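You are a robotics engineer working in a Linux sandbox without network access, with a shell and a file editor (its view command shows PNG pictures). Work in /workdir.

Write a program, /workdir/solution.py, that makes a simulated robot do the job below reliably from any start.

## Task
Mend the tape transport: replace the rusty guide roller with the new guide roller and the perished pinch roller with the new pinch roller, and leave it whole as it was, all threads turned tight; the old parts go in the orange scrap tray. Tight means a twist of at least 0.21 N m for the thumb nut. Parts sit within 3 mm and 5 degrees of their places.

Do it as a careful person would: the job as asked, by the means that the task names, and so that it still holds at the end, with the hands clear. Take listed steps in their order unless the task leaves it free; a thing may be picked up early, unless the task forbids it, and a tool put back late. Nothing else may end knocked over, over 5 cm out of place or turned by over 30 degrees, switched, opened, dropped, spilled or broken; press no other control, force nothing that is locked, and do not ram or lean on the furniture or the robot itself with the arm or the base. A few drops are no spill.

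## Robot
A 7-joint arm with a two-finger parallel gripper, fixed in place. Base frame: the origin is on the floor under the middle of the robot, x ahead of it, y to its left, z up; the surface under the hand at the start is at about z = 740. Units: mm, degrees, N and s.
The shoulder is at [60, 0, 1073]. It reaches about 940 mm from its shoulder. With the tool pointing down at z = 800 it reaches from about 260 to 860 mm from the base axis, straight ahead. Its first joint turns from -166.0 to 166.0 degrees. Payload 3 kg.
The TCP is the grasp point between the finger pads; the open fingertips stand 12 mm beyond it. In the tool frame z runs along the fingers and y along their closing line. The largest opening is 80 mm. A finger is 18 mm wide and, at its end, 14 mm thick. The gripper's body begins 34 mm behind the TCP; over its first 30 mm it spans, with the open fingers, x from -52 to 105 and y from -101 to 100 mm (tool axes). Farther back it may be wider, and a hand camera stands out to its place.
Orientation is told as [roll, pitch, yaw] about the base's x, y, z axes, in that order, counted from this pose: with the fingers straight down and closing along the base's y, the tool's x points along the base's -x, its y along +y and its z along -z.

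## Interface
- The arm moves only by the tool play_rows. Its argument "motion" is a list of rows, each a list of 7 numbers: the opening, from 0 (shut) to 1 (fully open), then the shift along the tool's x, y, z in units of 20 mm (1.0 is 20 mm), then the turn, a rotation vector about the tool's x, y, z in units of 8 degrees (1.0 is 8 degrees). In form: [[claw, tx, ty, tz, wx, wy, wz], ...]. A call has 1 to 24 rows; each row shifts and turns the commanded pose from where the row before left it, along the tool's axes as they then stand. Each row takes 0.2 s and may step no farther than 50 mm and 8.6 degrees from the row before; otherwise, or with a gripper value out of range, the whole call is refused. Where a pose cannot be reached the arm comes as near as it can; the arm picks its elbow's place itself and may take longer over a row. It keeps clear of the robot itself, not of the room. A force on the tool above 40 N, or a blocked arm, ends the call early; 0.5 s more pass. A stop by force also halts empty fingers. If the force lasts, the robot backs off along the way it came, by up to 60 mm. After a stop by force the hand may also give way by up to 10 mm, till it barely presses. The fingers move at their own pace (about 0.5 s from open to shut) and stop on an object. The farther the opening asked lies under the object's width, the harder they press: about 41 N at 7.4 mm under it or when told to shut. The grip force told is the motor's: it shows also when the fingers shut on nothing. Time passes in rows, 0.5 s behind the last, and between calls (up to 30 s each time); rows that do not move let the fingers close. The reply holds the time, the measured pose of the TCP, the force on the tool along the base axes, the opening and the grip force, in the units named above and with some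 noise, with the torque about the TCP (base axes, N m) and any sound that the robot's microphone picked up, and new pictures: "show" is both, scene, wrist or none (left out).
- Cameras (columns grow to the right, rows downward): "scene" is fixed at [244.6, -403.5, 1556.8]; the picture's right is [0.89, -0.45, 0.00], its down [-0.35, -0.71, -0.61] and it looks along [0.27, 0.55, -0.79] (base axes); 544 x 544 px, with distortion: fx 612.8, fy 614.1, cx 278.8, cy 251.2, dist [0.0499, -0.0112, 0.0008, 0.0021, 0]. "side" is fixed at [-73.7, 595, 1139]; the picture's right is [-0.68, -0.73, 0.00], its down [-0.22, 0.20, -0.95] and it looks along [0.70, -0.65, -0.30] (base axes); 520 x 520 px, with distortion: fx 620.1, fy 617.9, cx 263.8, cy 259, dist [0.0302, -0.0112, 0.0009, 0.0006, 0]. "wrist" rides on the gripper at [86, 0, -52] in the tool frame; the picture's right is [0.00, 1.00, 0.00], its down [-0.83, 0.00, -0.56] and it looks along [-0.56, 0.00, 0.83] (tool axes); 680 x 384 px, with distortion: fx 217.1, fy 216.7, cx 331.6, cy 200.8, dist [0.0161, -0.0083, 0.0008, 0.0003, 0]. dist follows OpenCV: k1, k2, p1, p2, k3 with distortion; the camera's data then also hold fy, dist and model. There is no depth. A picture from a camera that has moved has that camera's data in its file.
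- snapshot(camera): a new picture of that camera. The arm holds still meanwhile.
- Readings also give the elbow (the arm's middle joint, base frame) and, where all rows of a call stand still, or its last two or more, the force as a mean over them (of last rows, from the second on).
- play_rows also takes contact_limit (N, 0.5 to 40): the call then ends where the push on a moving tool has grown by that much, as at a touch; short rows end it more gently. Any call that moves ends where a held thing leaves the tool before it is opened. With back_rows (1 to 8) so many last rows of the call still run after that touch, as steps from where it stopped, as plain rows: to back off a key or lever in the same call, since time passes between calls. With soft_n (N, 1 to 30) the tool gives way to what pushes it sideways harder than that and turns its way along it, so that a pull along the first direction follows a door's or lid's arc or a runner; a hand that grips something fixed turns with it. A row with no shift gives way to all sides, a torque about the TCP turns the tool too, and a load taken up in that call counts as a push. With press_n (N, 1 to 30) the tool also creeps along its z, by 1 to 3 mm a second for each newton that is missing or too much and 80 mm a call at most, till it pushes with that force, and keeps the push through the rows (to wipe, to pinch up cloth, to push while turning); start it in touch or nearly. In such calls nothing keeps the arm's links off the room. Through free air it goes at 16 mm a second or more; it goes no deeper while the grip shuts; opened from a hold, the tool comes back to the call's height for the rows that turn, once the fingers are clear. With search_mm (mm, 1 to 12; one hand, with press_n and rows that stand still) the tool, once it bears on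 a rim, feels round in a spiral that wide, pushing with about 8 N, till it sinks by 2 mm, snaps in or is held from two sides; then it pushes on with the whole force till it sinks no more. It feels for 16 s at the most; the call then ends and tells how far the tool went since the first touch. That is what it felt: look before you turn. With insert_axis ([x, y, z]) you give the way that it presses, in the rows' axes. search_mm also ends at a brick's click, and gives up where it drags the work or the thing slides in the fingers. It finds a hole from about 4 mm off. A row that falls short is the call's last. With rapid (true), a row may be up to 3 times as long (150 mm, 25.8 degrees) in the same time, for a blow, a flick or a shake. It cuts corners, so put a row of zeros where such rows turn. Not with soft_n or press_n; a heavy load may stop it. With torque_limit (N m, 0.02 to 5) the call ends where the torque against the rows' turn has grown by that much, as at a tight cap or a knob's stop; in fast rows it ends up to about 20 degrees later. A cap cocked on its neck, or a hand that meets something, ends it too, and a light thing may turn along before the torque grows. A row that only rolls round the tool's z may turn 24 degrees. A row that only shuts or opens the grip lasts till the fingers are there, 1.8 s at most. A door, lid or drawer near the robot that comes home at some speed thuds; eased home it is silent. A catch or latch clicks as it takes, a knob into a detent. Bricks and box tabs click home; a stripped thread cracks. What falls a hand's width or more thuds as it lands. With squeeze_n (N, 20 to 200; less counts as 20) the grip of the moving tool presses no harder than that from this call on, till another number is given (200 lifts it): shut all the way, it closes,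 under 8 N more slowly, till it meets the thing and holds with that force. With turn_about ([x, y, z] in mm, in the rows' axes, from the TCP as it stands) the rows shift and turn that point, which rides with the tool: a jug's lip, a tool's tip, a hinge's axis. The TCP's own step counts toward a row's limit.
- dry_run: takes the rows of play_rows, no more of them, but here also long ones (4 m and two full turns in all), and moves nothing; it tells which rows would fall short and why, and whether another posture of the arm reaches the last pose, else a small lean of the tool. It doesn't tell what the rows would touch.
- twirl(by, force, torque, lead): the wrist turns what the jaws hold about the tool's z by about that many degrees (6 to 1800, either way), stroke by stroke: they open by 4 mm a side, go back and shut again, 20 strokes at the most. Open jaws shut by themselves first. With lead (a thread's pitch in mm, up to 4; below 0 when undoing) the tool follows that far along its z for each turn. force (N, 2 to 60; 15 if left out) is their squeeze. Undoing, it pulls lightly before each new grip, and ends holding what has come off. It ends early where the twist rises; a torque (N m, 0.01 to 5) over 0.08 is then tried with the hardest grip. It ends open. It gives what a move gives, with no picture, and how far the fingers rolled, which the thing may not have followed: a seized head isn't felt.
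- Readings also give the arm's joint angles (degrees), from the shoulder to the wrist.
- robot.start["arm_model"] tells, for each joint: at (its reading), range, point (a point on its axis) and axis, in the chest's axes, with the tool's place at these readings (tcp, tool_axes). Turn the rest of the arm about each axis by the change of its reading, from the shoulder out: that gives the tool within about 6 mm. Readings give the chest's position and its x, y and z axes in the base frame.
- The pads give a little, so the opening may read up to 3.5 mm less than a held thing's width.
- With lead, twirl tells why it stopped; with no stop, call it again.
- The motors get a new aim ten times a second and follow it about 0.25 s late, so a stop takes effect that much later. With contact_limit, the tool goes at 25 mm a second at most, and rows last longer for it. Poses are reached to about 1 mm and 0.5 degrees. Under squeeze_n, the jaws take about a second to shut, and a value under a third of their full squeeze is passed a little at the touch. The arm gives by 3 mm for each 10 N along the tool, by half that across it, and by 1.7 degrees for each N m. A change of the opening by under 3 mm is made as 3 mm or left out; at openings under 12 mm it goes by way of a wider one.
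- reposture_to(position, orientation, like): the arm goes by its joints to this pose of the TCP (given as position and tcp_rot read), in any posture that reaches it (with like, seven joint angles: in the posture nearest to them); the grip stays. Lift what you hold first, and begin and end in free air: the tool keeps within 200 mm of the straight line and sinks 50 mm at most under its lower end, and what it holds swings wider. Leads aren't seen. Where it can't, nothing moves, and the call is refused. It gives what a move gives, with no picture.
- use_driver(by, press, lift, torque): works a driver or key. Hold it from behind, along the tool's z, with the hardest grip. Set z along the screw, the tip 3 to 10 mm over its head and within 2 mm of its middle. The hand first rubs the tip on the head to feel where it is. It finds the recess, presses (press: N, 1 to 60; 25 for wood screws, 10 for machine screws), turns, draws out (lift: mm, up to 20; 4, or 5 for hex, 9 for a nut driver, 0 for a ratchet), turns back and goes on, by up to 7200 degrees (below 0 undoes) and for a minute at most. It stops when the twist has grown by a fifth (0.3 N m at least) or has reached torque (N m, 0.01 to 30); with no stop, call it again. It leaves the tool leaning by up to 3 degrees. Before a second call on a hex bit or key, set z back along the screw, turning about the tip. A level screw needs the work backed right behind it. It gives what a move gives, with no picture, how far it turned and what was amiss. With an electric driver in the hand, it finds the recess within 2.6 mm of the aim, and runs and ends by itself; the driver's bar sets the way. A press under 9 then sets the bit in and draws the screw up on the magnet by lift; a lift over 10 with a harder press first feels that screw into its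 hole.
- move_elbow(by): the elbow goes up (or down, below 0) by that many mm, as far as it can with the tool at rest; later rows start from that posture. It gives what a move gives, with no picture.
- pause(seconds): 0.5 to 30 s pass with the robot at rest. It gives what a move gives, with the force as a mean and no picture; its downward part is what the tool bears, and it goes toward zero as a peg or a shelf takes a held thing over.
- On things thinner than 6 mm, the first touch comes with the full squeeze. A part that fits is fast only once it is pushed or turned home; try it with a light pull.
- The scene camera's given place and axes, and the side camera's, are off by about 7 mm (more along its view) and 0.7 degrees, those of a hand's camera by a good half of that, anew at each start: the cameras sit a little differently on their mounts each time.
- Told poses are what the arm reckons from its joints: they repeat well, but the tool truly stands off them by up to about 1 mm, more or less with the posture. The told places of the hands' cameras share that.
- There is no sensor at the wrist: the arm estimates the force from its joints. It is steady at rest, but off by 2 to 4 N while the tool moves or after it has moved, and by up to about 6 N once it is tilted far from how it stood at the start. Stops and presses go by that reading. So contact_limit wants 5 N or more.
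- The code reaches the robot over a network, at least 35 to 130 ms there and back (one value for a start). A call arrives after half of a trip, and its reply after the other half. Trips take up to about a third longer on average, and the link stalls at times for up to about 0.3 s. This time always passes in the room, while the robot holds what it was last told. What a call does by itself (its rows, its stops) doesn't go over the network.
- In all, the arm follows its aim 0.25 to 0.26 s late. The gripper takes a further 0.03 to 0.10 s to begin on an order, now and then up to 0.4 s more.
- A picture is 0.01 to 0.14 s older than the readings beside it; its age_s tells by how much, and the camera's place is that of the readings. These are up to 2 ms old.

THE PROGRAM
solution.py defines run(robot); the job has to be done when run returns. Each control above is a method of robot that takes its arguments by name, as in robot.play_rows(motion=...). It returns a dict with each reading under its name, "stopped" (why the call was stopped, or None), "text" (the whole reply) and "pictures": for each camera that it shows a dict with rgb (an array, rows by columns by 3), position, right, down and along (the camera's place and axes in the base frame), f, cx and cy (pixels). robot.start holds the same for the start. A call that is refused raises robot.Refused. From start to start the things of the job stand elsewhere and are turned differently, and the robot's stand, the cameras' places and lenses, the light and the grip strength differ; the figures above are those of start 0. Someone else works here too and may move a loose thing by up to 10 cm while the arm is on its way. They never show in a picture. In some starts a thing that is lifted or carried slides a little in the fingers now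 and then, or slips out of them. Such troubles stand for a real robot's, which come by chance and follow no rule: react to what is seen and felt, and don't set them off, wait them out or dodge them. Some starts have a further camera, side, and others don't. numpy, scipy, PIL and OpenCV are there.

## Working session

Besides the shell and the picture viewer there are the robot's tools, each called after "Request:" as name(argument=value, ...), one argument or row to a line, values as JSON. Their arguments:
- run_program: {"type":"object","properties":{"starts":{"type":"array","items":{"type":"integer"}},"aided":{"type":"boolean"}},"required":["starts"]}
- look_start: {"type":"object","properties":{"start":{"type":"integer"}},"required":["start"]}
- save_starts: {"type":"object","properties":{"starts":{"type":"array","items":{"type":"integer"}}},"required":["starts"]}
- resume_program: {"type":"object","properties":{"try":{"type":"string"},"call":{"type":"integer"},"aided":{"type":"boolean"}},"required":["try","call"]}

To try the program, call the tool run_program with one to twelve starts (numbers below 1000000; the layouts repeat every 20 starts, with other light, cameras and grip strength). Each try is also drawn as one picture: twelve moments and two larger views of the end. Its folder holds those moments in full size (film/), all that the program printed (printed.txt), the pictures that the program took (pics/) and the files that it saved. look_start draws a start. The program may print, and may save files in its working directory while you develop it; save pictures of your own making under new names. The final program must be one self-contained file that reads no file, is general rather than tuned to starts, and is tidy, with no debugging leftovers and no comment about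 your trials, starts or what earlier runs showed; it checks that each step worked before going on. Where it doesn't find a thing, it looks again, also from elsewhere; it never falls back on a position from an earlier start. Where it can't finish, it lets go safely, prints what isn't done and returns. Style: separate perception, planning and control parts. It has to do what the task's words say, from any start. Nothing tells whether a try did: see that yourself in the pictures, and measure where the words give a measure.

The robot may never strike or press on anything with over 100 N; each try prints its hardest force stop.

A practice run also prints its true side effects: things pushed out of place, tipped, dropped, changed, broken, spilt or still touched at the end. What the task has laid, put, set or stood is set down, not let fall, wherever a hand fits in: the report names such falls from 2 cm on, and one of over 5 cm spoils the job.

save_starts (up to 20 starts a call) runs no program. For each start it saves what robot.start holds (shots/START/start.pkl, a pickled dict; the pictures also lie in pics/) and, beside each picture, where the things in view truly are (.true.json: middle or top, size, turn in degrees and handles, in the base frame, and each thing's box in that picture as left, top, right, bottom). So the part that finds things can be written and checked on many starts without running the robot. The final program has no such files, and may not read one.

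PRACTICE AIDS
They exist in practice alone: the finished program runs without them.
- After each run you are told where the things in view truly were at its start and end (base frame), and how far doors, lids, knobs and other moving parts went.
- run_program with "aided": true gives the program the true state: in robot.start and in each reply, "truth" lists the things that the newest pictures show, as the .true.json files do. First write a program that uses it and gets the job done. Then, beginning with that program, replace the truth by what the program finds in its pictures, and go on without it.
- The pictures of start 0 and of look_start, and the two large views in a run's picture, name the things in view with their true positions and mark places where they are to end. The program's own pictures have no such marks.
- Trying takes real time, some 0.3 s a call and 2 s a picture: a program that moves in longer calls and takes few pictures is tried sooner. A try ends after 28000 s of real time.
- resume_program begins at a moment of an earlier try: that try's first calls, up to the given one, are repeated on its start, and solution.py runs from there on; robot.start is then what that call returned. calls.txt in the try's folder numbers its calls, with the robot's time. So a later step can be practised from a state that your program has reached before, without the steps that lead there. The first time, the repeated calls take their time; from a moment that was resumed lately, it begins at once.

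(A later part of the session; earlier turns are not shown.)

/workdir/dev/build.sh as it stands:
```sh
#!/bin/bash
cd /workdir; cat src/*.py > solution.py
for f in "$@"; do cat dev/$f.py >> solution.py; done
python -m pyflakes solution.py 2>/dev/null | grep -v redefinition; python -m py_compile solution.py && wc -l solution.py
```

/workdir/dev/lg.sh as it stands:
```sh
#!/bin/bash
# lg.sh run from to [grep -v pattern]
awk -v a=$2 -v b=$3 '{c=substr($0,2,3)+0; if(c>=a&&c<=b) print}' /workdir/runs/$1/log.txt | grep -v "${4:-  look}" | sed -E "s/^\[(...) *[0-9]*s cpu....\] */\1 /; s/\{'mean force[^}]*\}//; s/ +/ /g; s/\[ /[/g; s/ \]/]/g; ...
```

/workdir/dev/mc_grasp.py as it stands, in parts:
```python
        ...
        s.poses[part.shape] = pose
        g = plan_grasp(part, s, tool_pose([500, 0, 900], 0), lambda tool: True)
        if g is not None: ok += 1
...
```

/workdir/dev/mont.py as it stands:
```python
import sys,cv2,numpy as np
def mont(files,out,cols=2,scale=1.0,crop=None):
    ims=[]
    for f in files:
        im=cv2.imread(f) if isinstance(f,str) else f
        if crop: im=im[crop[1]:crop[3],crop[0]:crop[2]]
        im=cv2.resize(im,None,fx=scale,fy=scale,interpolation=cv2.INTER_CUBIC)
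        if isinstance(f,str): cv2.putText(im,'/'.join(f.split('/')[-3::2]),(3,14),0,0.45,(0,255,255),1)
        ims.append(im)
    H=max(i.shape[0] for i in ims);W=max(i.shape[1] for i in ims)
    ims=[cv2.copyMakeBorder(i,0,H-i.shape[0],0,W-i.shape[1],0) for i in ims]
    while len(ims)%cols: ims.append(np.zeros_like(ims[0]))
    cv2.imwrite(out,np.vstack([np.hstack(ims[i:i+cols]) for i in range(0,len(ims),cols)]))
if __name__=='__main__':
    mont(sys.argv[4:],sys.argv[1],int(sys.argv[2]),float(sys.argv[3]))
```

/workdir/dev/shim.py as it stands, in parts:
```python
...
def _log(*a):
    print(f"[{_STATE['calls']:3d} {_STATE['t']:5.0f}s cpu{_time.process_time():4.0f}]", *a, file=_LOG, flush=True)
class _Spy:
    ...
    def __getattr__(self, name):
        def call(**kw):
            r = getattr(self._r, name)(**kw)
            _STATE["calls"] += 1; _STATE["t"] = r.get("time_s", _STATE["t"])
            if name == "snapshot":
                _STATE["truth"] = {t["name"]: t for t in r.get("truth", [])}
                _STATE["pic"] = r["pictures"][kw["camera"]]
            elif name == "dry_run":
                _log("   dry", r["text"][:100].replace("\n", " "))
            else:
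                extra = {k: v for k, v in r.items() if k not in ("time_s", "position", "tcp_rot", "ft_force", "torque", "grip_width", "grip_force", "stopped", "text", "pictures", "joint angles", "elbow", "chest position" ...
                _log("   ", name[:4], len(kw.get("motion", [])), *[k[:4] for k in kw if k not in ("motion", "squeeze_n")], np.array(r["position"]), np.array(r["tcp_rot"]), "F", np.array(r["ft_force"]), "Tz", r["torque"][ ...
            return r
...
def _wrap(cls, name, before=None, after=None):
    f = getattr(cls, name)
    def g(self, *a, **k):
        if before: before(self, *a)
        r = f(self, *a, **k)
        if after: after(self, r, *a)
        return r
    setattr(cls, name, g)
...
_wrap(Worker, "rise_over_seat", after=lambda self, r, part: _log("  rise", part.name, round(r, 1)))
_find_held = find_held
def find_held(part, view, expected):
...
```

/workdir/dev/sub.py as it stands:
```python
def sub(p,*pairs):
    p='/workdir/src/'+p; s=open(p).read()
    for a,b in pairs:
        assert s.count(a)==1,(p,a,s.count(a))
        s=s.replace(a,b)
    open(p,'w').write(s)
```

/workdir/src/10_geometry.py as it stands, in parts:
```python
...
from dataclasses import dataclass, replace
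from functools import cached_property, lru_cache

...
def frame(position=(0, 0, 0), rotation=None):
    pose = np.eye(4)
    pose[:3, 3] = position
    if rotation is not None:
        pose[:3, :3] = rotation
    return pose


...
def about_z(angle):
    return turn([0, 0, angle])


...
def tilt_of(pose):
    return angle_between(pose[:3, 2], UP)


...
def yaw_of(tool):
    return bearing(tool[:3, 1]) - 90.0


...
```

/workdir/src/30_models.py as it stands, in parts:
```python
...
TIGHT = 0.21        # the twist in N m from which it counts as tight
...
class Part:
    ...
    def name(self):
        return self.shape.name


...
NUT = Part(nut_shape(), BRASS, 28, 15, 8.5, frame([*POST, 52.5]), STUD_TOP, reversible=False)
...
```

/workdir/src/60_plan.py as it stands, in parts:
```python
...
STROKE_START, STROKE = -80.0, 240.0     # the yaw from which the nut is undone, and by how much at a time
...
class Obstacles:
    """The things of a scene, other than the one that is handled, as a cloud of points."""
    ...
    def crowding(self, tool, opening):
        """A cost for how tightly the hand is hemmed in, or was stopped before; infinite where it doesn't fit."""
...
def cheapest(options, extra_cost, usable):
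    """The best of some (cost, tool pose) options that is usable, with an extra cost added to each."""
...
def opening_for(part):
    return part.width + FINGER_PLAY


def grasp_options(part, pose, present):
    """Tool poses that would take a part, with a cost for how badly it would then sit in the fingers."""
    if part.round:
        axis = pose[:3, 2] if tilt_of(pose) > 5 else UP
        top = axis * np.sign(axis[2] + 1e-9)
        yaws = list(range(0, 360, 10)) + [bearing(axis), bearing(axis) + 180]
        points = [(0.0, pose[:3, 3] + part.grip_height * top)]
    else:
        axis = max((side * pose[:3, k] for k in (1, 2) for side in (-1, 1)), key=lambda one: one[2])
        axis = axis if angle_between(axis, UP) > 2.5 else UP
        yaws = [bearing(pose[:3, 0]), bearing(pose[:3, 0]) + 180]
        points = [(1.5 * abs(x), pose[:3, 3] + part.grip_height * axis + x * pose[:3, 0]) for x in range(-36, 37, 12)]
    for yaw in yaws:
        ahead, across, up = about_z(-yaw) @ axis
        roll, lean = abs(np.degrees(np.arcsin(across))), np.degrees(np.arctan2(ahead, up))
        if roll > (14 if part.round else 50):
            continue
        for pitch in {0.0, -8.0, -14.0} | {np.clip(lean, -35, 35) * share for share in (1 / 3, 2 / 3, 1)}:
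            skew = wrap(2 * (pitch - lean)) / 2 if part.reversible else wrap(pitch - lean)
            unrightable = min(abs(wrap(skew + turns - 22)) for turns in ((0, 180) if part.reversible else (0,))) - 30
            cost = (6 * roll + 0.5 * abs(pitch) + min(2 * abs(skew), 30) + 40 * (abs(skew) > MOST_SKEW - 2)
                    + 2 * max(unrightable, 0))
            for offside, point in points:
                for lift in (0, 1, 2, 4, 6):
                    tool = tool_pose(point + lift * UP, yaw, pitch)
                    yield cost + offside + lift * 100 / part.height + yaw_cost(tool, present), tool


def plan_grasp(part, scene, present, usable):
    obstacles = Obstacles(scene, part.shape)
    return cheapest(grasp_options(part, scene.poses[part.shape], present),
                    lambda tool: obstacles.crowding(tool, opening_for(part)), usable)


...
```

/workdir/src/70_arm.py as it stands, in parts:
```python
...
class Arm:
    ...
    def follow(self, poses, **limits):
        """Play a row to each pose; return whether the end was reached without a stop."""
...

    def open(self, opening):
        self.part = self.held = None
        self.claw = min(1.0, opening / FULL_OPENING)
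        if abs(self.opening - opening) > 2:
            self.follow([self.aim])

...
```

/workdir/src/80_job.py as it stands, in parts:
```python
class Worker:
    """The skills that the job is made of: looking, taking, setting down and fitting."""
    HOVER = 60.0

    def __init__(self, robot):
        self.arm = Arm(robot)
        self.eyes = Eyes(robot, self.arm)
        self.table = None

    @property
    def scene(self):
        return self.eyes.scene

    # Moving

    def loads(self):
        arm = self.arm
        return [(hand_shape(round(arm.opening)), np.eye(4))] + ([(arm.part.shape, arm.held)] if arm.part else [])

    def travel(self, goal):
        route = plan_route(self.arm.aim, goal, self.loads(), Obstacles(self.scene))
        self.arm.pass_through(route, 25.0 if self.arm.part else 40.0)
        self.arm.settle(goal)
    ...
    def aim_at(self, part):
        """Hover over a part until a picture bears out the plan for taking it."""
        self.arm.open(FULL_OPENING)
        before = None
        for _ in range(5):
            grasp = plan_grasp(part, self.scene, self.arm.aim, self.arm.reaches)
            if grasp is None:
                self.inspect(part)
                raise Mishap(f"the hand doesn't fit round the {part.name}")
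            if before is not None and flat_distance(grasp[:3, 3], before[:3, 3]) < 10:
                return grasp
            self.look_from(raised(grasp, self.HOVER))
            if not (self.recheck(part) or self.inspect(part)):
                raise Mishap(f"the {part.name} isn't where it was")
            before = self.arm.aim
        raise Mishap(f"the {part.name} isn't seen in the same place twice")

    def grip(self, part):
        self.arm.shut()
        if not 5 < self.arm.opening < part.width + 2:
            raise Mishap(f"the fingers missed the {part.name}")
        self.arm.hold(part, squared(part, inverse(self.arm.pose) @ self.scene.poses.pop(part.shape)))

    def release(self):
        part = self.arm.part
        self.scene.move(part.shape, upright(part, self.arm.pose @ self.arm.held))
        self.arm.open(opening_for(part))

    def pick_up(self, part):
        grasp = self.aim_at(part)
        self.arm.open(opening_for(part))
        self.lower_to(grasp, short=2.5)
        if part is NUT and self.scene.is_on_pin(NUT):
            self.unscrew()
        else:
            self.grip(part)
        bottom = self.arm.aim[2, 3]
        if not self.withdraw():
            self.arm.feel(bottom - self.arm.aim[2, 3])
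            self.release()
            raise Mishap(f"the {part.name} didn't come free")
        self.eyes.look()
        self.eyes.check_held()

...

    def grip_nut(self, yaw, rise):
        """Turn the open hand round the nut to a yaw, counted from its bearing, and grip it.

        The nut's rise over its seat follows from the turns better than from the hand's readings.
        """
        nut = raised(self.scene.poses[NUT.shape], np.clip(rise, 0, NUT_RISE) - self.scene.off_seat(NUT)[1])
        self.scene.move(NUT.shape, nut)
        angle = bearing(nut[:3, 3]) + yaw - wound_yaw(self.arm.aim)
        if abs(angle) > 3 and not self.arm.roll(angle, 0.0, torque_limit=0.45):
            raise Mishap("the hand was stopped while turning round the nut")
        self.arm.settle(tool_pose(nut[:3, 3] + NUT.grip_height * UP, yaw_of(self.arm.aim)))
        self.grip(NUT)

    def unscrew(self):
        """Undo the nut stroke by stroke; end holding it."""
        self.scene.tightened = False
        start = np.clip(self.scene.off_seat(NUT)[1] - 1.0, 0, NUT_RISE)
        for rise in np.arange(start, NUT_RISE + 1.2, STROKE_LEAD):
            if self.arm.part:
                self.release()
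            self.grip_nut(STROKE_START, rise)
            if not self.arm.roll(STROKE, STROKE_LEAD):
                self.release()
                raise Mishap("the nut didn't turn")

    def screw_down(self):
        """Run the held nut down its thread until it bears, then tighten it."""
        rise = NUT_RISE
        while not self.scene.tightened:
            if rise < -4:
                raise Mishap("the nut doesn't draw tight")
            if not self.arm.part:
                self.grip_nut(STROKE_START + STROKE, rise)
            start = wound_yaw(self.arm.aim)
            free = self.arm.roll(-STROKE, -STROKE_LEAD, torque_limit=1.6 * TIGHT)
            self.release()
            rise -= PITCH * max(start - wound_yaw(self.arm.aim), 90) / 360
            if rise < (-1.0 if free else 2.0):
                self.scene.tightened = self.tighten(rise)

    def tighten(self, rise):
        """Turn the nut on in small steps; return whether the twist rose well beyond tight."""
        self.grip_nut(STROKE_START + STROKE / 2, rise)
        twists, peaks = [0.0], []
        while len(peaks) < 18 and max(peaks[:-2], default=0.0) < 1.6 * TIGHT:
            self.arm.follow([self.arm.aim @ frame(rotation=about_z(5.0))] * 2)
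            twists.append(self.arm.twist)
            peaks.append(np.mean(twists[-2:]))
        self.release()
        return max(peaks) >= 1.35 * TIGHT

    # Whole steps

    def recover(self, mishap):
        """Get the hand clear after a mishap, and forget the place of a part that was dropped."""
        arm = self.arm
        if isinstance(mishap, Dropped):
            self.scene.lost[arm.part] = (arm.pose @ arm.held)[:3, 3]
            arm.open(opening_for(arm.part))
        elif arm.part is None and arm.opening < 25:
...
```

```bash
cd /workdir/dev; cat > /tmp/e4.py <<'EOF'
from sub import sub
sub('70_arm.py',
('''    @property
    def twist(self):
        """The torque with which the hand tightens a right-hand thread under it."""
        return self.reply["torque"][2]

''', ''),
('''    def open(self, opening):''', '''    def twist_on(self):
        """Turn a small step the way that tightens a thread under the hand; return the torque that is read then."""
        self.follow([self.aim @ frame(rotation=about_z(5.0))] * 2)
        return self.reply["torque"][2]

    def open(self, opening):'''))
s = open('../src/80_job.py').read()
a = s.index('    def tighten(self, rise):'); b = s.index('    # Whole steps')
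s = s[:a] + '''    def tighten(self, rise):
        """Turn the nut on in small steps; return whether the twist rose well beyond tight.

        The torque reading has an offset, so the same steps are first made with open fingers.
        """
        self.surround_nut(STROKE_START + 0.8 * STROKE, rise)
        offset = np.mean([self.arm.twist_on() for _ in range(5)])
        self.grip(NUT)
        twists, tight = [], False
        while len(twists) < (12 if tight else 20):
            twists.append(self.arm.twist_on() - offset)
            tight = any(np.mean(pair) > 1.35 * TIGHT for pair in zip(twists, twists[1:-2]))
        self.release()
        return tight

''' + s[b:]
open('../src/80_job.py','w').write(s)
sub('80_job.py',
('''    def grip_nut(self, yaw, rise):
        """Turn the open hand round the nut to a yaw, counted from its bearing, and grip it.
''', '''    def surround_nut(self, yaw, rise):
        """Turn the open hand round the nut to a yaw, counted from its bearing, ready to grip it.
'''),
('''yaw_of(self.arm.aim)))
        self.grip(NUT)
''', '''yaw_of(self.arm.aim)))
'''),
('''            self.grip_nut(STROKE_START, rise)
''', '''            self.surround_nut(STROKE_START, rise)
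            self.grip(NUT)
'''),
('''                self.grip_nut(STROKE_START + STROKE, rise)
''', '''                self.surround_nut(STROKE_START + STROKE, rise)
                self.grip(NUT)
'''),
('''            grasp = plan_grasp(part, self.scene, self.arm.aim, self.arm.reaches)
            if grasp is None:''', '''            grasp, opening = plan_grasp(part, self.scene, self.arm.aim, self.arm.reaches)
            if grasp is None:'''),
('''< 10:
                return grasp
''', '''< 10:
                return grasp, opening
'''),
('''        """Hover over a part until a picture bears out the plan for taking it."""''', '''        """Hover over a part until a picture bears out the plan for taking it; return that plan."""'''),
('''        grasp = self.aim_at(part)
        self.arm.open(opening_for(part))
''', '''        grasp, opening = self.aim_at(part)
        self.arm.open(opening)
'''))
sub('60_plan.py',
('def grasp_options(part, pose, present):', 'def grasp_options(part, pose, present, pitches):'),
('for x in range(-36, 37, 12)]\n    for yaw', 'for x in range(-48, 49, 8)]\n    for yaw'),
('for pitch in {0.0, -8.0, -14.0} | {np', 'for pitch in {*pitches} | {np'),
('''    obstacles = Obstacles(scene, part.shape)
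    return cheapest(grasp_options(part, scene.poses[part.shape], present),
                    lambda tool: obstacles.crowding(tool, opening_for(part)), usable)
''', '''    """A tool pose and an opening for taking a part; in a tight spot the hand slants more and opens less."""
    obstacles, pose = Obstacles(scene, part.shape), scene.poses[part.shape]
    on_edge = not part.round and abs(tilt_of(pose) - 90) < 15
    snug = (part.height + 2 if on_edge else part.width) + 4
    for opening, pitches in ((opening_for(part), (0, -8, -14)), (snug, range(-21, 43, 7))):
        grasp = cheapest(grasp_options(part, pose, present, pitches), partial(obstacles.crowding, opening=opening), usable)
        if grasp is not None:
            break
    return grasp, opening
'''))
sub('10_geometry.py', ('cached_property, lru_cache', 'cached_property, lru_cache, partial'))
t=open('mc_grasp.py').read().replace("lambda tool: True)", "lambda tool: True)[0]"); open('mc_grasp.py','w').write(t)
t = open('shim.py').read()
t = t.replace('''                _log("   ", name[:4]''', '''                for _w in ("crack", "thud", "sound", "heard"):
                    if _w in r["text"]: _log("   SOUND", r["text"][max(0, r["text"].index(_w) - 30):][:90].replace("\\n", " ")); break
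                _log("   ", name[:4]''')
t = t.replace('_find_held = find_held', '''_wrap(Worker, "tighten", after=lambda self, r, rise: _log("  tightened", r, round(rise, 1)))
_find_held = find_held''')
open('shim.py','w').write(t)
EOF
PYTHONPATH=. python /tmp/e4.py && timeout 570 python mc_grasp.py 15
```

```text
thumb nut (0, 180) 9/15 6.1s [(15, -52), (15, -17), (11, -56), (-4, -10), (-3, -58), (-25, -17)]
thumb nut (124,) 7/15 1.4s [(-8, -56), (13, -57), (-10, -16), (-23, -52), (-25, -3), (-30, 1), (-27, -10)]
roller bridge (0,) 8/15 3.4s [(-18, -1), (2, -61), (35, -59), (8, -64), (20, -57), (-3, 5), (8, -59)]
roller bridge (90,) 12/15 1.6s [(-18, -3), (-34, 0), (2, 9)]
new guide roller (0,) 15/15 0.3s []
new guide roller (90,) 12/15 0.6s [(-36, 4), (-23, -1), (-75, -28)]
new pinch roller (0,) 13/15 1.4s [(27, -7), (29, -3)]
new pinch roller (90,) 9/15 0.9s [(72, -37), (39, -4), (71, -44), (45, -54), (81, -50), (89, -30)]
```

```bash
cd /workdir/dev; ./build.sh shim; cat > summ.sh <<'EOF'
#!/bin/bash
# summ.sh RUNPREFIX : rejected sightings, low scores, rises, tighten results
for d in /workdir/runs/$1_start*; do f=$d/log.txt
echo "$(basename $d): cal $(grep -h ' cal ' $f | awk '{for(i=1;i<=NF;i++) if($i=="cal") printf "%s ", $(i+1)}') rej $(grep -c REJECTED $f) rise $(grep -h ' rise' $f | sed -E 's/.*rise//; s/[a-z ]//g' | uniq | tr '\n' ' ') tight $(grep -h tightened $f | sed -E 's/.*tightened//' | tr '\n' ',') $(grep -h SOUND $f | sed 's/.*SOUND//' | head -2)"
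done
EOF
chmod +x summ.sh
```

```text
2066 solution.py
```

Request:
run_program(
  starts=[116,117,118,119,5,123,140,153],
  aided=true,
)

```text
start 116: the program ran to its end; ended at 532 s after 299 calls; force stops 0; side effects: none; picture: runs/024_start116/film.png
truly, at the start (base frame, mm): guide roller middle [200.0, 572.0, 752.0], turned -42.0 degrees; pinch roller middle [90.0, 650.0, 761.0], turned 135.0 degrees; roller bridge middle [319.0, 460.0, 803.0], turned -45.0 degrees; thumb nut middle [319.0, 460.0, 814.0], turned -45.0 degrees; rusty guide roller middle [286.0, 493.0, 786.0], turned -45.0 degrees; perished pinch roller middle [351.0, 428.0, 786.0], turned -45.0 degrees; orange scrap tray top [547.0, 281.0, 744.0], turned -25.0 degrees; tape transport plate middle [343.0, 485.0, 777.0], turned -45.0 degrees; roller board middle [136.0, 663.0, 750.0], turned -51.0 degrees; tape transport leaflet middle [540.0, 682.0, 873.0], turned -45.0 degrees
truly, at the end (base frame, mm): guide roller middle [286.0, 491.0, 786.0], turned -41.0 degrees; pinch roller middle [352.0, 427.0, 786.0], turned 75.0 degrees; roller bridge middle [319.0, 459.0, 803.0], turned -45.0 degrees; thumb nut middle [319.0, 459.0, 814.0], turned 151.0 degrees; rusty guide roller middle [520.0, 294.0, 756.0], turned -35.0 degrees; perished pinch roller middle [558.0, 276.0, 756.0], turned 1.0 degrees; orange scrap tray top [547.0, 281.0, 744.0], turned -25.0 degrees; scrap tray middle [547.0, 281.0, 755.0], turned -25.0 degrees; red patch lead middle [752.0, 279.0, 743.0]; blue patch lead middle [802.0, 229.0, 743.0]; red patch plug middle [819.0, 374.0, 747.0], turned -45.0 degrees; tape transport plate middle [343.0, 483.0, 777.0], turned -45.0 degrees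; red patch plug middle [848.0, 346.0, 747.0], turned -45.0 degrees; blue patch plug middle [869.0, 325.0, 747.0], turned -45.0 degrees; blue patch plug middle [897.0, 297.0, 747.0], turned -45.0 degrees; tape transport leaflet middle [540.0, 682.0, 873.0], turned -45.0 degrees
The tape transport is mended.
calls 299 time 531.6 cpu 92

start 117: the program ran to its end; ended at 616 s after 347 calls; force stops 0; side effects: none; picture: runs/024_start117/film.png
truly, at the start (base frame, mm): guide roller middle [177.0, 564.0, 761.0], turned -148.0 degrees; pinch roller middle [224.0, 525.0, 761.0], turned 73.0 degrees; roller bridge middle [354.0, 425.0, 803.0], turned -45.0 degrees; thumb nut middle [354.0, 425.0, 814.0], turned -45.0 degrees; rusty guide roller middle [322.0, 458.0, 786.0], turned -45.0 degrees; perished pinch roller middle [387.0, 393.0, 786.0], turned -45.0 degrees; orange scrap tray top [548.0, 269.0, 744.0], turned -43.0 degrees; tape transport plate middle [378.0, 449.0, 777.0], turned -45.0 degrees; roller board middle [212.0, 589.0, 750.0], turned -45.0 degrees
truly, at the end (base frame, mm): guide roller middle [322.0, 457.0, 786.0], turned -149.0 degrees; pinch roller middle [386.0, 392.0, 786.0], turned -1.0 degrees; roller bridge middle [354.0, 424.0, 803.0], turned -45.0 degrees; thumb nut middle [354.0, 424.0, 814.0], turned 141.0 degrees; rusty guide roller middle [522.0, 294.0, 756.0], turned -50.0 degrees; perished pinch roller middle [557.0, 261.0, 756.0], turned -14.0 degrees; orange scrap tray top [548.0, 269.0, 744.0], turned -43.0 degrees; scrap tray middle [548.0, 269.0, 755.0], turned -43.0 degrees; red patch lead middle [787.0, 243.0, 743.0]; tape transport plate middle [378.0, 448.0, 777.0], turned -45.0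 degrees; pole board middle [666.0, 254.0, 653.0], turned -45.0 degrees; blue patch lead middle [837.0, 194.0, 743.0]; red patch plug middle [855.0, 339.0, 747.0], turned -45.0 degrees; red patch plug middle [883.0, 311.0, 747.0], turned -45.0 degrees; blue patch plug middle [904.0, 290.0, 747.0], turned -45.0 degrees; tape transport leaflet middle [576.0, 647.0, 873.0], turned -45.0 degrees
Trying again: the new pinch roller left the fingers.
Trying again: the new pinch roller isn't where it was.
The tape transport is mended.
calls 347 time 616.4 cpu 124

start 118: the program ran to its end; ended at 641 s after 285 calls; force stops 0; side effects: none; picture: runs/024_start118/film.png
truly, at the start (base frame, mm): guide roller middle [242.0, 590.0, 761.0], turned 66.0 degrees; pinch roller middle [251.0, 479.0, 759.0], turned -37.0 degrees; roller bridge middle [425.0, 354.0, 803.0], turned -45.0 degrees; thumb nut middle [425.0, 354.0, 814.0], turned -45.0 degrees; rusty guide roller middle [392.0, 387.0, 786.0], turned -45.0 degrees; perished pinch roller middle [457.0, 322.0, 786.0], turned -45.0 degrees; orange scrap tray top [603.0, 208.0, 744.0], turned -25.0 degrees; scrap tray middle [603.0, 208.0, 755.0], turned -25.0 degrees; tape transport plate middle [449.0, 378.0, 777.0], turned -45.0 degrees
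truly, at the end (base frame, mm): guide roller middle [391.0, 386.0, 786.0], turned 66.0 degrees; pinch roller middle [251.0, 479.0, 759.0], turned -37.0 degrees; roller bridge middle [282.0, 361.0, 744.0], turned -30.0 degrees; thumb nut middle [344.0, 251.0, 747.0], turned 54.0 degrees; rusty guide roller middle [578.0, 221.0, 756.0], turned -45.0 degrees; perished pinch roller middle [540.0, 274.0, 760.0], turned -116.0 degrees; orange scrap tray top [606.0, 207.0, 744.0], turned -26.0 degrees; scrap tray middle [606.0, 207.0, 755.0], turned -26.0 degrees; tape transport plate middle [448.0, 377.0, 777.0], turned -45.0 degrees; tape transport leaflet middle [647.0, 576.0, 873.0], turned -45.0 degrees; red patch lead middle [858.0, 172.0, 743.0]; roller board middle [275.0, 535.0, 750.0], turned -44.0 degrees; red patch plug middle [926.0, 268.0, 747.0], turned -45.0 degrees
Trying again: the perished pinch roller left the fingers.
Trying again: the perished pinch roller isn't where it was.
Trying again: the hand doesn't fit round the perished pinch roller.
Trying again: the hand doesn't fit round the perished pinch roller.
Trying again: the hand doesn't fit round the perished pinch roller.
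Trying again: the hand doesn't fit round the perished pinch roller.
Trying again: the hand doesn't fit round the perished pinch roller.
Trying again: the hand doesn't fit round the perished pinch roller.
Trying again: the hand doesn't fit round the perished pinch roller.
Trying again: the hand doesn't fit round the perished pinch roller.
Stopped: the perished pinch roller couldn't be brought to its place. Not done: scrap the perished pinch roller; fit the new pinch roller; put the bridge back; screw the thumb nut tight; make sure that the rusty guide roller is in the tray; make sure that the perished pinch roller is in the tray.
calls 285 time 640.6 cpu 181

start 119: the program ran to its end; ended at 430 s after 213 calls; force stops 0; side effects: none; picture: runs/024_start119/film.png
truly, at the start (base frame, mm): guide roller middle [263.0, 653.0, 761.0], turned 20.0 degrees; pinch roller middle [200.0, 598.0, 757.0], turned 10.0 degrees; roller bridge middle [390.0, 460.0, 803.0], turned -45.0 degrees; thumb nut middle [390.0, 460.0, 814.0], turned -45.0 degrees; rusty guide roller middle [357.0, 493.0, 786.0], turned -45.0 degrees; perished pinch roller middle [422.0, 428.0, 786.0], turned -45.0 degrees; orange scrap tray top [617.0, 295.0, 744.0], turned -43.0 degrees; tape transport plate middle [414.0, 484.0, 777.0], turned -45.0 degrees; scrap tray middle [617.0, 295.0, 755.0], turned -43.0 degrees; roller board middle [244.0, 640.0, 750.0], turned -45.0 degrees
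truly, at the end (base frame, mm): guide roller middle [357.0, 492.0, 786.0], turned 19.0 degrees; pinch roller middle [422.0, 427.0, 786.0], turned -23.0 degrees; roller bridge middle [324.0, 419.0, 744.0], turned -45.0 degrees; thumb nut middle [383.0, 325.0, 747.0], turned 74.0 degrees; rusty guide roller middle [595.0, 316.0, 756.0], turned -15.0 degrees; perished pinch roller middle [634.0, 278.0, 756.0], turned -29.0 degrees; orange scrap tray top [617.0, 295.0, 744.0], turned -43.0 degrees; tape transport plate middle [413.0, 484.0, 777.0], turned -45.0 degrees; roller board middle [244.0, 640.0, 750.0], turned -45.0 degrees; scrap tray middle [617.0, 295.0, 755.0], turned -43.0 degrees; tape transport leaflet middle [611.0, 682.0, 873.0], turned -45.0 degrees
Trying again: the roller bridge left the fingers.
Trying again: the hand doesn't fit round the roller bridge.
Trying again: the hand doesn't fit round the roller bridge.
Trying again: the hand doesn't fit round the roller bridge.
Trying again: the hand doesn't fit round the roller bridge.
Trying again: the hand doesn't fit round the roller bridge.
Trying again: the hand doesn't fit round the roller bridge.
Trying again: the hand doesn't fit round the roller bridge.
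Trying again: the hand doesn't fit round the roller bridge.
Trying again: the hand doesn't fit round the roller bridge.
Trying again: the hand doesn't fit round the roller bridge.
Stopped: the roller bridge couldn't be brought to its place. Not done: put the bridge back; screw the thumb nut tight; make sure that the rusty guide roller is in the tray; make sure that the perished pinch roller is in the tray.
calls 213 time 429.7 cpu 127

start 5: the program ran to its end; ended at 528 s after 300 calls; force stops 0; side effects: none; picture: runs/024_start5/film.png
truly, at the start (base frame, mm): guide roller middle [475.0, 259.0, 761.0], turned -61.0 degrees; pinch roller middle [462.0, 349.0, 758.0], turned 117.0 degrees; roller bridge middle [501.0, 50.0, 803.0], turned -90.0 degrees; thumb nut middle [501.0, 50.0, 814.0], turned -90.0 degrees; rusty guide roller middle [501.0, 96.0, 786.0], turned -90.0 degrees; perished pinch roller middle [501.0, 4.0, 786.0], turned -90.0 degrees; orange scrap tray top [523.0, -206.0, 744.0], turned -105.0 degrees; scrap tray middle [523.0, -206.0, 755.0], turned -105.0 degrees; tape transport plate middle [535.0, 50.0, 777.0], turned -90.0 degrees
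truly, at the end (base frame, mm): guide roller middle [499.0, 95.0, 786.0], turned -72.0 degrees; pinch roller middle [500.0, 4.0, 786.0], turned 82.0 degrees; roller bridge middle [500.0, 49.0, 803.0], turned -90.0 degrees; thumb nut middle [500.0, 50.0, 814.0], turned 108.0 degrees; rusty guide roller middle [530.0, -177.0, 756.0], turned -89.0 degrees; perished pinch roller middle [517.0, -230.0, 756.0], turned -124.0 degrees; orange scrap tray top [523.0, -206.0, 744.0], turned -105.0 degrees; scrap tray middle [523.0, -206.0, 755.0], turned -105.0 degrees; red patch lead middle [679.0, -385.0, 743.0]; tape transport plate middle [534.0, 50.0, 777.0], turned -90.0 degrees; blue patch lead middle [679.0, -455.0, 743.0]; red patch plug middle [794.0, -365.0, 747.0], turned -90.0 degrees; red patch plug middle [794.0, -405.0, 747.0], turned -90.0 degrees; blue patch plug middle [794.0, -435.0, 747.0], turned -90.0 degrees; blue patch plug middle [794.0, -475.0, 747.0], turned -90.0 degrees; tape transport leaflet middle [815.0, 50.0, 873.0], turned -90.0 degrees
The tape transport is mended.
calls 300 time 527.9 cpu 67

start 123: the program ran to its end; ended at 534 s after 302 calls; force stops 0; side effects: none; picture: runs/024_start123/film.png
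truly, at the start (base frame, mm): guide roller middle [485.0, 214.0, 761.0], turned -90.0 degrees; pinch roller middle [469.0, 108.0, 759.0], turned -150.0 degrees; roller bridge middle [451.0, -50.0, 803.0], turned -90.0 degrees; thumb nut middle [451.0, -50.0, 814.0], turned -90.0 degrees; rusty guide roller middle [451.0, -4.0, 786.0], turned -90.0 degrees; perished pinch roller middle [451.0, -96.0, 786.0], turned -90.0 degrees; orange scrap tray top [471.0, -276.0, 744.0], turned -98.0 degrees; roller board middle [475.0, 180.0, 750.0], turned -90.0 degrees; tape transport plate middle [485.0, -50.0, 777.0], turned -90.0 degrees
truly, at the end (base frame, mm): guide roller middle [450.0, -5.0, 786.0], turned -89.0 degrees; pinch roller middle [450.0, -96.0, 786.0], turned -135.0 degrees; roller bridge middle [450.0, -50.0, 803.0], turned -90.0 degrees; thumb nut middle [450.0, -50.0, 814.0], turned 32.0 degrees; rusty guide roller middle [476.0, -243.0, 756.0], turned -109.0 degrees; perished pinch roller middle [468.0, -294.0, 756.0], turned -110.0 degrees; orange scrap tray top [471.0, -276.0, 744.0], turned -98.0 degrees; scrap tray middle [471.0, -276.0, 755.0], turned -98.0 degrees; tape transport plate middle [484.0, -50.0, 777.0], turned -90.0 degrees; red patch lead middle [629.0, -485.0, 743.0]; pole board middle [550.0, -391.0, 653.0], turned -90.0 degrees; blue patch lead middle [629.0, -555.0, 743.0]; red patch plug middle [744.0, -465.0, 747.0], turned -90.0 degrees; tape transport leaflet middle [765.0, -50.0, 873.0], turned -90.0 degrees; order board middle [555.0, -451.0, 579.0], turned -90.0 degrees; blue patch plug middle [744.0, -575.0, 747.0], turned -90.0 degrees
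The tape transport is mended.
calls 302 time 534.3 cpu 103

start 140: the program ran to its end; ended at 533 s after 299 calls; force stops 1, the hardest at 40 N; side effects: none; picture: runs/024_start140/film.png
truly, at the start (base frame, mm): guide roller middle [509.0, 327.0, 761.0], turned 131.0 degrees; pinch roller middle [535.0, 250.0, 761.0], turned -90.0 degrees; roller bridge middle [501.0, 50.0, 803.0], turned -90.0 degrees; thumb nut middle [501.0, 50.0, 814.0], turned -90.0 degrees; rusty guide roller middle [501.0, 96.0, 786.0], turned -90.0 degrees; perished pinch roller middle [501.0, 4.0, 786.0], turned -90.0 degrees; orange scrap tray top [528.0, -191.0, 744.0], turned -87.0 degrees; scrap tray middle [528.0, -191.0, 755.0], turned -87.0 degrees; red patch lead middle [679.0, -385.0, 743.0]; blue patch lead middle [679.0, -455.0, 743.0]; tape transport plate middle [535.0, 50.0, 777.0], turned -90.0 degrees
truly, at the end (base frame, mm): guide roller middle [499.0, 95.0, 786.0], turned 122.0 degrees; pinch roller middle [500.0, 3.0, 786.0], turned -130.0 degrees; roller bridge middle [499.0, 49.0, 803.0], turned -90.0 degrees; thumb nut middle [499.0, 49.0, 814.0], turned 96.0 degrees; rusty guide roller middle [529.0, -227.0, 756.0], turned -90.0 degrees; perished pinch roller middle [526.0, -180.0, 756.0], turned -94.0 degrees; orange scrap tray top [528.0, -191.0, 744.0], turned -87.0 degrees; scrap tray middle [528.0, -191.0, 755.0], turned -87.0 degrees; tape transport plate middle [533.0, 49.0, 777.0], turned -89.0 degrees; red patch lead middle [679.0, -385.0, 743.0]; blue patch lead middle [679.0, -455.0, 743.0]; red patch plug middle [794.0, -365.0, 747.0], turned -90.0 degrees; tape transport leaflet middle [815.0, 50.0, 873.0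], turned -90.0 degrees; red patch plug middle [794.0, -405.0, 747.0], turned -90.0 degrees; blue patch plug middle [794.0, -435.0, 747.0], turned -90.0 degrees; blue patch plug middle [794.0, -475.0, 747.0], turned -90.0 degrees
The tape transport is mended.
calls 299 time 532.8 cpu 85

start 153: the program ran to its end; ended at 526 s after 301 calls; force stops 0; side effects: none; picture: runs/024_start153/film.png
truly, at the start (base frame, mm): guide roller middle [212.0, 652.0, 761.0], turned 19.0 degrees; pinch roller middle [274.0, 604.0, 761.0], turned -54.0 degrees; roller bridge middle [389.0, 460.0, 803.0], turned -45.0 degrees; thumb nut middle [389.0, 460.0, 814.0], turned -45.0 degrees; rusty guide roller middle [357.0, 493.0, 786.0], turned -45.0 degrees; perished pinch roller middle [422.0, 428.0, 786.0], turned -45.0 degrees; orange scrap tray top [617.0, 293.0, 744.0], turned -28.0 degrees; roller board middle [244.0, 640.0, 750.0], turned -45.0 degrees
truly, at the end (base frame, mm): guide roller middle [357.0, 492.0, 786.0], turned -1.0 degrees; pinch roller middle [422.0, 427.0, 786.0], turned -94.0 degrees; roller bridge middle [389.0, 459.0, 803.0], turned -45.0 degrees; thumb nut middle [389.0, 459.0, 814.0], turned 139.0 degrees; rusty guide roller middle [649.0, 276.0, 756.0], turned -35.0 degrees; perished pinch roller middle [606.0, 299.0, 756.0], turned -29.0 degrees; orange scrap tray top [617.0, 293.0, 744.0], turned -28.0 degrees; scrap tray middle [617.0, 293.0, 755.0], turned -28.0 degrees; red patch lead middle [823.0, 279.0, 743.0]; tape transport plate middle [413.0, 484.0, 777.0], turned -45.0 degrees; blue patch lead middle [872.0, 229.0, 743.0]; red patch plug middle [890.0, 374.0, 747.0], turned -45.0 degrees;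 red patch plug middle [918.0, 346.0, 747.0], turned -45.0 degrees; blue patch plug middle [940.0, 325.0, 747.0], turned -45.0 degrees; tape transport leaflet middle [611.0, 682.0, 873.0], turned -45.0 degrees; blue patch plug middle [968.0, 297.0, 747.0], turned -45.0 degrees
The tape transport is mended.
calls 301 time 525.5 cpu 86
```

```bash
cd /workdir; dev/summ.sh 024; n=$(grep -m1 "left the fingers" runs/024_start119/log.txt | cut -c2-4); dev/lg.sh 024_start119 $((n-3)) $((n+9)) | cut -c1-130; echo; n=$(grep -m1 "left the fingers" runs/024_start118/log.txt | cut -c2-4); dev/lg.sh 024_start118 $((n-3)) $((n+120)) | grep -v "play\|dry\|REJ" | grep "pinch\|RECOV" | cut -c1-130 | head -14; echo; grep -B2 -A3 "STOP" runs/024_start140/log.txt | grep -B2 -A3 "40 N\|force on the tool [^c]" | cut -c1-200
```

```text
024_start116: cal 0.73  rej 0 rise 39.5 0.1 39.6 -0.3 21.7 -0.6 13.6 5.3  tight  True -0.8, 
024_start117: cal 0.73  rej 3 rise 39.8 0.1 39.4 -0.0 22.0 -0.4 14.5 5.9  tight  True -0.8, 
024_start118: cal 0.69  rej 35 rise 39.1 0.4  tight  
024_start119: cal 0.75  rej 0 rise 40.3 0.9 39.6 34.0 0.0  tight  
024_start123: cal 0.78  rej 0 rise 39.6 0.3 39.1 -0.2 22.0 -0.2 14.0 5.9  tight  True -0.8, 
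024_start140: cal 0.79  rej 0 rise 40.4 0.3 39.1 31.5 -0.2 22.0 -0.2 13.5 6.3  tight  True -0.7, 
024_start153: cal 0.75  rej 0 rise 40.1 -0.1 39.3 -0.4 21.3 -0.6 14.0 5.5  tight  True -0.8, 
024_start5: cal 0.70  rej 0 rise 39.8 0.1 40.2 -0.0 22.1 -0.4 13.9 5.5  tight  True -0.7, 
 88 play 1 [388.9 459.7 812.9] [-0.2 0. 135.3] F [0.5 0.6 2.5] Tz 0.35 w 17.3 
 89 play 7 cont [389. 459.9 844.8] [-0.2 0. 135.3] F [-1.7 -0.7 0.6] Tz 0.03 w 17.3 
 90 held roller bridge 0.79 [-0.7 0. 10.2] skew 0.5 moved [-1.1 0. 0.1 -0.3 -0.4 -0.] err [-0.6 -0.4 -0.5] tt 0 yaw -45.0
 90 == set_down roller bridge
 91 play 11 [299.7 403.4 802.] [-0.3 0. 135.3] F [0.2 -0.4 -0.4] Tz 0.04 w 0.0 STOP stopped in row 9: the held thing left the tool
 91 == RECOVER the roller bridge left the fingers
 92 play 1 [299.8 403.3 802.1] [-0.2 0. 135.3] F [0.1 -0.6 0.1] Tz 0.05 w 27.9 
 92 == look_for roller bridge
 93 play 14 [299.5 403.5 889.6] [0. -0.1 53.4] F [-0.2 -1.4 -0.5] Tz 0.04 w 27.9 
 94 see roller bridge 0.59 [324.6 418.5 743.6] tilt 1 yaw 135.8 err [0.6 -0.5 -0.4] tt 0 yaw -45.0 
 94 == inspect roller bridge
 95 play 1 [299.6 403.5 889.5] [0. -0.1 53.5] F [-0.2 -1.5 -0.5] Tz 0.04 w 79.9 
 96 play 7 [324.5 418. 807.8] [0. 0.2 52.5] F [-1.7 0. 0.9] Tz 0.21 w 79.9 
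 97 see plate 0.76 [413.2 484. 762.5] tilt 0 yaw -44.9 err [0.2 0. -14.5] tt 0 yaw -45.0 
 97 see roller bridge 0.87 [324.4 418.7 744.1] tilt 0 yaw 135.2 err [0.4 -0.3 0.1] tt 0 yaw -45.0 
 97 == inspect roller bridge
 98 play 3 [324.5 418. 809.2] [0. 0.1 52.5] F [-1.2 0. 0.9] Tz 0.17 w 79.9 
 99 see plate 0.73 [413. 483.6 762.5] tilt 0 yaw -44.9 err [0. -0.4 -14.5] tt 0 yaw -45.0 
 99 see roller bridge 0.86 [324.3 418.3 744.1] tilt 0 yaw 135.2 err [0.3 -0.7 0.1] tt 0 yaw -45.0 
 99 == carry_out scrap the rusty guide roller
 99 == pick_up rusty guide roller
 99 == aim_at rusty guide roller
100 play 8 [356. 491.4 854.] [-0.1 -0.2 90.1] F [-0.9 0.3 1.5] Tz 0.14 w 79.9 

156 held perished pinch roller 0.80 [-0.2 -0.1 3.9] skew 0.1 moved [0.4 -0.1 -0.3 0.1 -0.1 0.] err [0.6 0.7 1.7] tt 0 yaw -45.0
156 == set_down perished pinch roller scrap tray
157 == RECOVER the perished pinch roller left the fingers
158 == look_for perished pinch roller
163 see perished pinch roller 0.36 [537.7 275.1 769.5] tilt 58 yaw -130.5 err [-2.3 1.1 9.5] tt 90 yaw -116.0 
163 == inspect perished pinch roller
188 see perished pinch roller 0.47 [250. 475.4 762.3] tilt 30 yaw -41.2 err [-290. 201.4 2.3] tt 90 yaw -116.0 
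188 == inspect perished pinch roller
192 see perished pinch roller 0.48 [251.1 479.6 760.1] tilt 31 yaw -40.1 err [-288.9 205.6 0.1] tt 90 yaw -116.0 
192 == pick_up perished pinch roller
192 == aim_at perished pinch roller
196 == inspect perished pinch roller
201 == RECOVER the perished pinch roller isn't where it was
201 == look_for perished pinch roller

[ 95   213s cpu  56]   held roller bridge 0.86 [-0.2 -0.1 10. ] skew 0.2 moved [-0.3  0.   1.6 -0.3 -0.  -0. ] err [-0.5 -0.4 -0.2] true tilt 0 yaw -90.0
[ 96   215s cpu  57]     play 3 [370.1 110.5 788.2] [ 0.2  0.3 89.9] F [ 0.  -1.5 -0.7] Tz 0.09 w 17.3  
[ 97   217s cpu  57]     play 9 cont [369.5 109.9 754.6] [ 0.2  0.3 89.9] F [-0.1  0.2  0.4] Tz 0.09 w 17.3 STOP stopped in row 9: the force on the tool passed its limit at 40 N (the  
[ 98   218s cpu  57]     play 1 [369.7 110.  754.5] [ 0.2  0.2 89.9] F [0.1 0.4 0.4] Tz 0.12 w 28.1  
[ 99   220s cpu  57]     play 7 cont [369.2 109.7 785.6] [ 0.2  0.3 89.9] F [-0.5 -1.3  0.9] Tz -0.09 w 28.1  
[ 99   220s cpu  57] == inspect roller bridge
```

```bash
cd /workdir; python - <<'EOF'
import pickle, cv2, numpy as np
ims=[]
for r in ('024_start118','024_start119'):
    V=pickle.load(open(f'runs/{r}/views.pkl','rb'))
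    ims.append(cv2.imdecode(V[-1]['png'],1)[:, ::-1][:, ::-1][...,::-1])
cv2.imwrite('pics/m.png', np.hstack(ims))
EOF
```

```text
(no output)
```

View /workdir/pics/m.png

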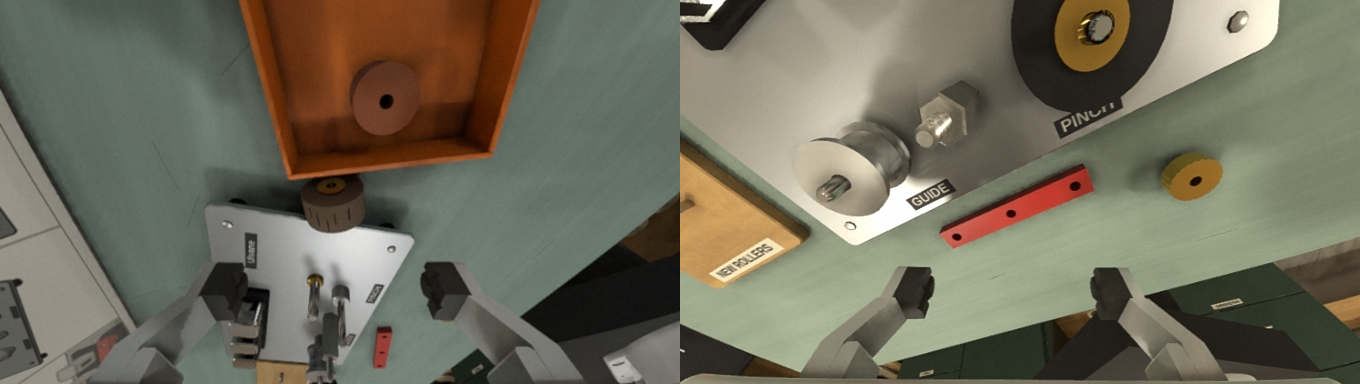

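```bash
cd /workdir; dev/lg.sh 024_start118 157 300 XXX | grep -v "play\|dry" | grep "pinch\|RECOV\|look" | sed -E 's/perished pinch roller/OLD/; s/new pinch roller/NEW/; s/ yaw [-0-9.]*//g; s/REJECTED/R/' | awk '/ look [0-9]/{printf "\nv%s:", $3; next} {$1=""; printf "%s;", $0}' | cut -c1-170 | head -48; cat dev/core.py | grep "^def" 
```

```text
 == RECOVER the OLD left the fingers; == look_for OLD;
v30: see OLD 0.28 [533.5 279.8 757.9] tilt 89 err [-6.5 5.8 -2.1] tt 90 R;
v31: see OLD 0.36 [537.7 275.1 769.5] tilt 58 err [-2.3 1.1 9.5] tt 90; == inspect OLD;
v32: see OLD 0.27 [537.7 274.4 771.2] tilt 50 err [-2.3 0.4 11.2] tt 90 R;
v33: see OLD 0.17 [535.6 271.4 767.] tilt 48 err [-4.4 -2.6 7.] tt 90 R;
v34: see OLD 0.29 [551.8 281.1 789.5] tilt 74 err [11.8 7.1 29.5] tt 90 R;
v35: see OLD 0.27 [550. 271.9 768.1] tilt 58 err [10. -2.1 8.1] tt 90 R;
v36: see OLD 0.26 [535.3 278.3 767.6] tilt 90 err [-4.7 4.3 7.6] tt 90 R;
v37: see OLD 0.28 [526.2 273.9 766.3] tilt 78 err [-13.8 -0.1 6.3] tt 90 R;
v38: see OLD - R;
v39: see OLD 0.18 [599.5 150.7 762.3] tilt 47 err [59.5 -123.3 2.3] tt 90 R;
v40: see OLD 0.13 [333.3 518.4 776.2] tilt 58 err [-206.7 244.4 16.2] tt 90 R;
v41: see OLD 0.47 [250. 475.4 762.3] tilt 30 err [-290. 201.4 2.3] tt 90; == inspect OLD;
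v42: see OLD 0.24 [251.1 480.4 759.7] tilt 37 err [-288.9 206.4 -0.3] tt 90 R;
v43: see OLD 0.48 [251.1 479.6 760.1] tilt 31 err [-288.9 205.6 0.1] tt 90; == pick_up OLD; == aim_at OLD;
v44: see OLD 0.17 [253.3 482. 761.8] tilt 0 err [-286.7 208. 1.8] tt 90 R; == inspect OLD;
v45: see OLD 0.12 [253.1 480.8 758.9] tilt 21 err [-286.9 206.8 -1.1] tt 90 R;
v46: see OLD 0.18 [254.6 476.4 759.8] tilt 8 err [-285.4 202.4 -0.2] tt 90 R; == RECOVER the OLD isn't where it was; == look_for OLD;
v47: see NEW 0.76 [251. 480. 758.2] tilt 30 err [0. 1. -0.8] tt 31; see OLD 0.27 [250.8 475.7 767.1] tilt 33 err [-289.2 201.7 7.1] tt 90 R;
v48: see NEW 0.80 [250.4 479.7 758.] tilt 31 err [-0.6 0.7 -1.] tt 31; see OLD 0.15 [299.3 475.5 782.5] tilt 76 err [-240.7 201.5 22.5] tt 90 R;
v49: see NEW 0.81 [250.9 478.5 757.8] tilt 31 err [-0.1 -0.5 -1.2] tt 31; see OLD 0.17 [321.2 526.4 784.4] tilt 58 err [-218.8 252.4 24.4] tt 90 R;
v50: see NEW 0.85 [250.8 479. 758.] tilt 31 err [-0.2 0. -1.] tt 31; see OLD 0.26 [213.9 535.9 775.] tilt 89 err [-326.1 261.9 15.] tt 90 R;
v51: see OLD 0.45 [249.9 475.4 762.7] tilt 31 err [-290.1 201.4 2.7] tt 90; == inspect OLD;
v52: see OLD 0.19 [249.9 479.7 759.3] tilt 26 err [-290.1 205.7 -0.7] tt 90 R;
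v53: see OLD 0.29 [252.2 479.5 760.3] tilt 29 err [-287.8 205.5 0.3] tt 90 R;
v54: see OLD 0.32 [235.3 521.4 769.8] tilt 53 err [-304.7 247.4 9.8] tt 90; == inspect OLD;
v55: see NEW 0.84 [251.2 479.6 759.6] tilt 31 err [0.2 0.6 0.6] tt 31; see OLD 0.20 [231.5 513.6 771.5] tilt 57 err [-308.5 239.6 11.5] tt 90 R;
v56: see NEW 0.78 [250.7 479.9 759.4] tilt 31 err [-0.3 0.9 0.4] tt 31; see OLD 0.07 [229. 511.7 766.9] tilt 70 err [-311. 237.7 6.9] tt 90 R;
v57: see OLD 0.10 [458.6 321.7 789.2] tilt 0 err [-81.4 47.7 29.2] tt 90 R;
v58: see OLD 0.33 [236.4 816.4 767.] tilt 43 err [-303.6 542.4 7.] tt 90; == inspect OLD;
v59: see OLD 0.03 [241.8 822.7 769.5] tilt 46 err [-298.2 548.7 9.5] tt 90 R;
v60: see OLD 0.07 [231. 806.8 760.8] tilt 52 err [-309. 532.8 0.8] tt 90 R;
v61: see OLD 0.26 [533.4 279.7 759.4] tilt 79 err [-6.6 5.7 -0.6] tt 90 R;
v62: see OLD 0.29 [536.4 279.3 765.4] tilt 90 err [-3.6 5.3 5.4] tt 90 R;
v63: see OLD 0.14 [600.6 151.7 760.8] tilt 59 err [60.6 -122.3 0.8] tt 90 R;
v64: see OLD - R;
v65: see OLD 0.13 [300.7 466.1 770.7] tilt 58 err [-239.3 192.1 10.7] tt 90 R;
v66: see OLD 0.32 [-27.3 547.8 759.5] tilt 48 err [-567.3 273.8 -0.5] tt 90; == inspect OLD;
v67: see OLD 0.10 [-38. 547.5 764.2] tilt 49 err [-578. 273.5 4.2] tt 90 R;
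v68: see OLD 0.07 [-25.7 552.1 766.4] tilt 48 err [-565.7 278.1 6.4] tt 90 R;
v69: see OLD 0.18 [308. 481.5 781.8] tilt 46 err [-232. 207.5 21.8] tt 90 R;
v70: see OLD 0.16 [240.4 559.6 773.6] tilt 45 err [-299.6 285.6 13.6] tt 90 R;
v71: see OLD 0.18 [535.9 254.1 786.3] tilt 66 err [-4.1 -19.9 26.3] tt 90 R;
v72: see OLD 0.44 [538. 275.3 762.8] tilt 80 err [-2. 1.3 2.8] tt 90; == inspect OLD;
v73: see OLD 0.60 [539.7 274.8 761.3] tilt 90 err [-0.3 0.8 1.3] tt 90; == pick_up OLD; == aim_at OLD; == inspect OLD;
v74: see OLD 0.58 [539.7 274.8 761.1] tilt 90 err [-0.3 0.8 1.1] tt 90; == RECOVER the hand doesn't fit round the OLD; == pick_up OLD; == aim_at OLD; == inspect OLD;
v75: see OLD 0.60 [539.7 274.8 761.2] tilt 90 err [-0.3 0.8 1.2] tt 90; == RECOVER the hand doesn't fit round the OLD; == pick_up OLD; == aim_at OLD; == inspect OLD;
v76: see OLD 0.59 [539.7 274.8 761.1] tilt 90 err [-0.3 0.8 1.1] tt 90; == RECOVER the hand doesn't fit round the OLD; == pick_up OLD; == aim_at OLD; == inspect OLD;
def overlay(view,items,scale=3,crop=None,pad=25,text=''):
def load6(s): return pickle.load(open(f'/workdir/runs/006_start{s}/log.pkl','rb'))
def truth_of(l): return {t['name']:t for t in l['truth']}
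def runviews(run):
def eyes_of(v):
```

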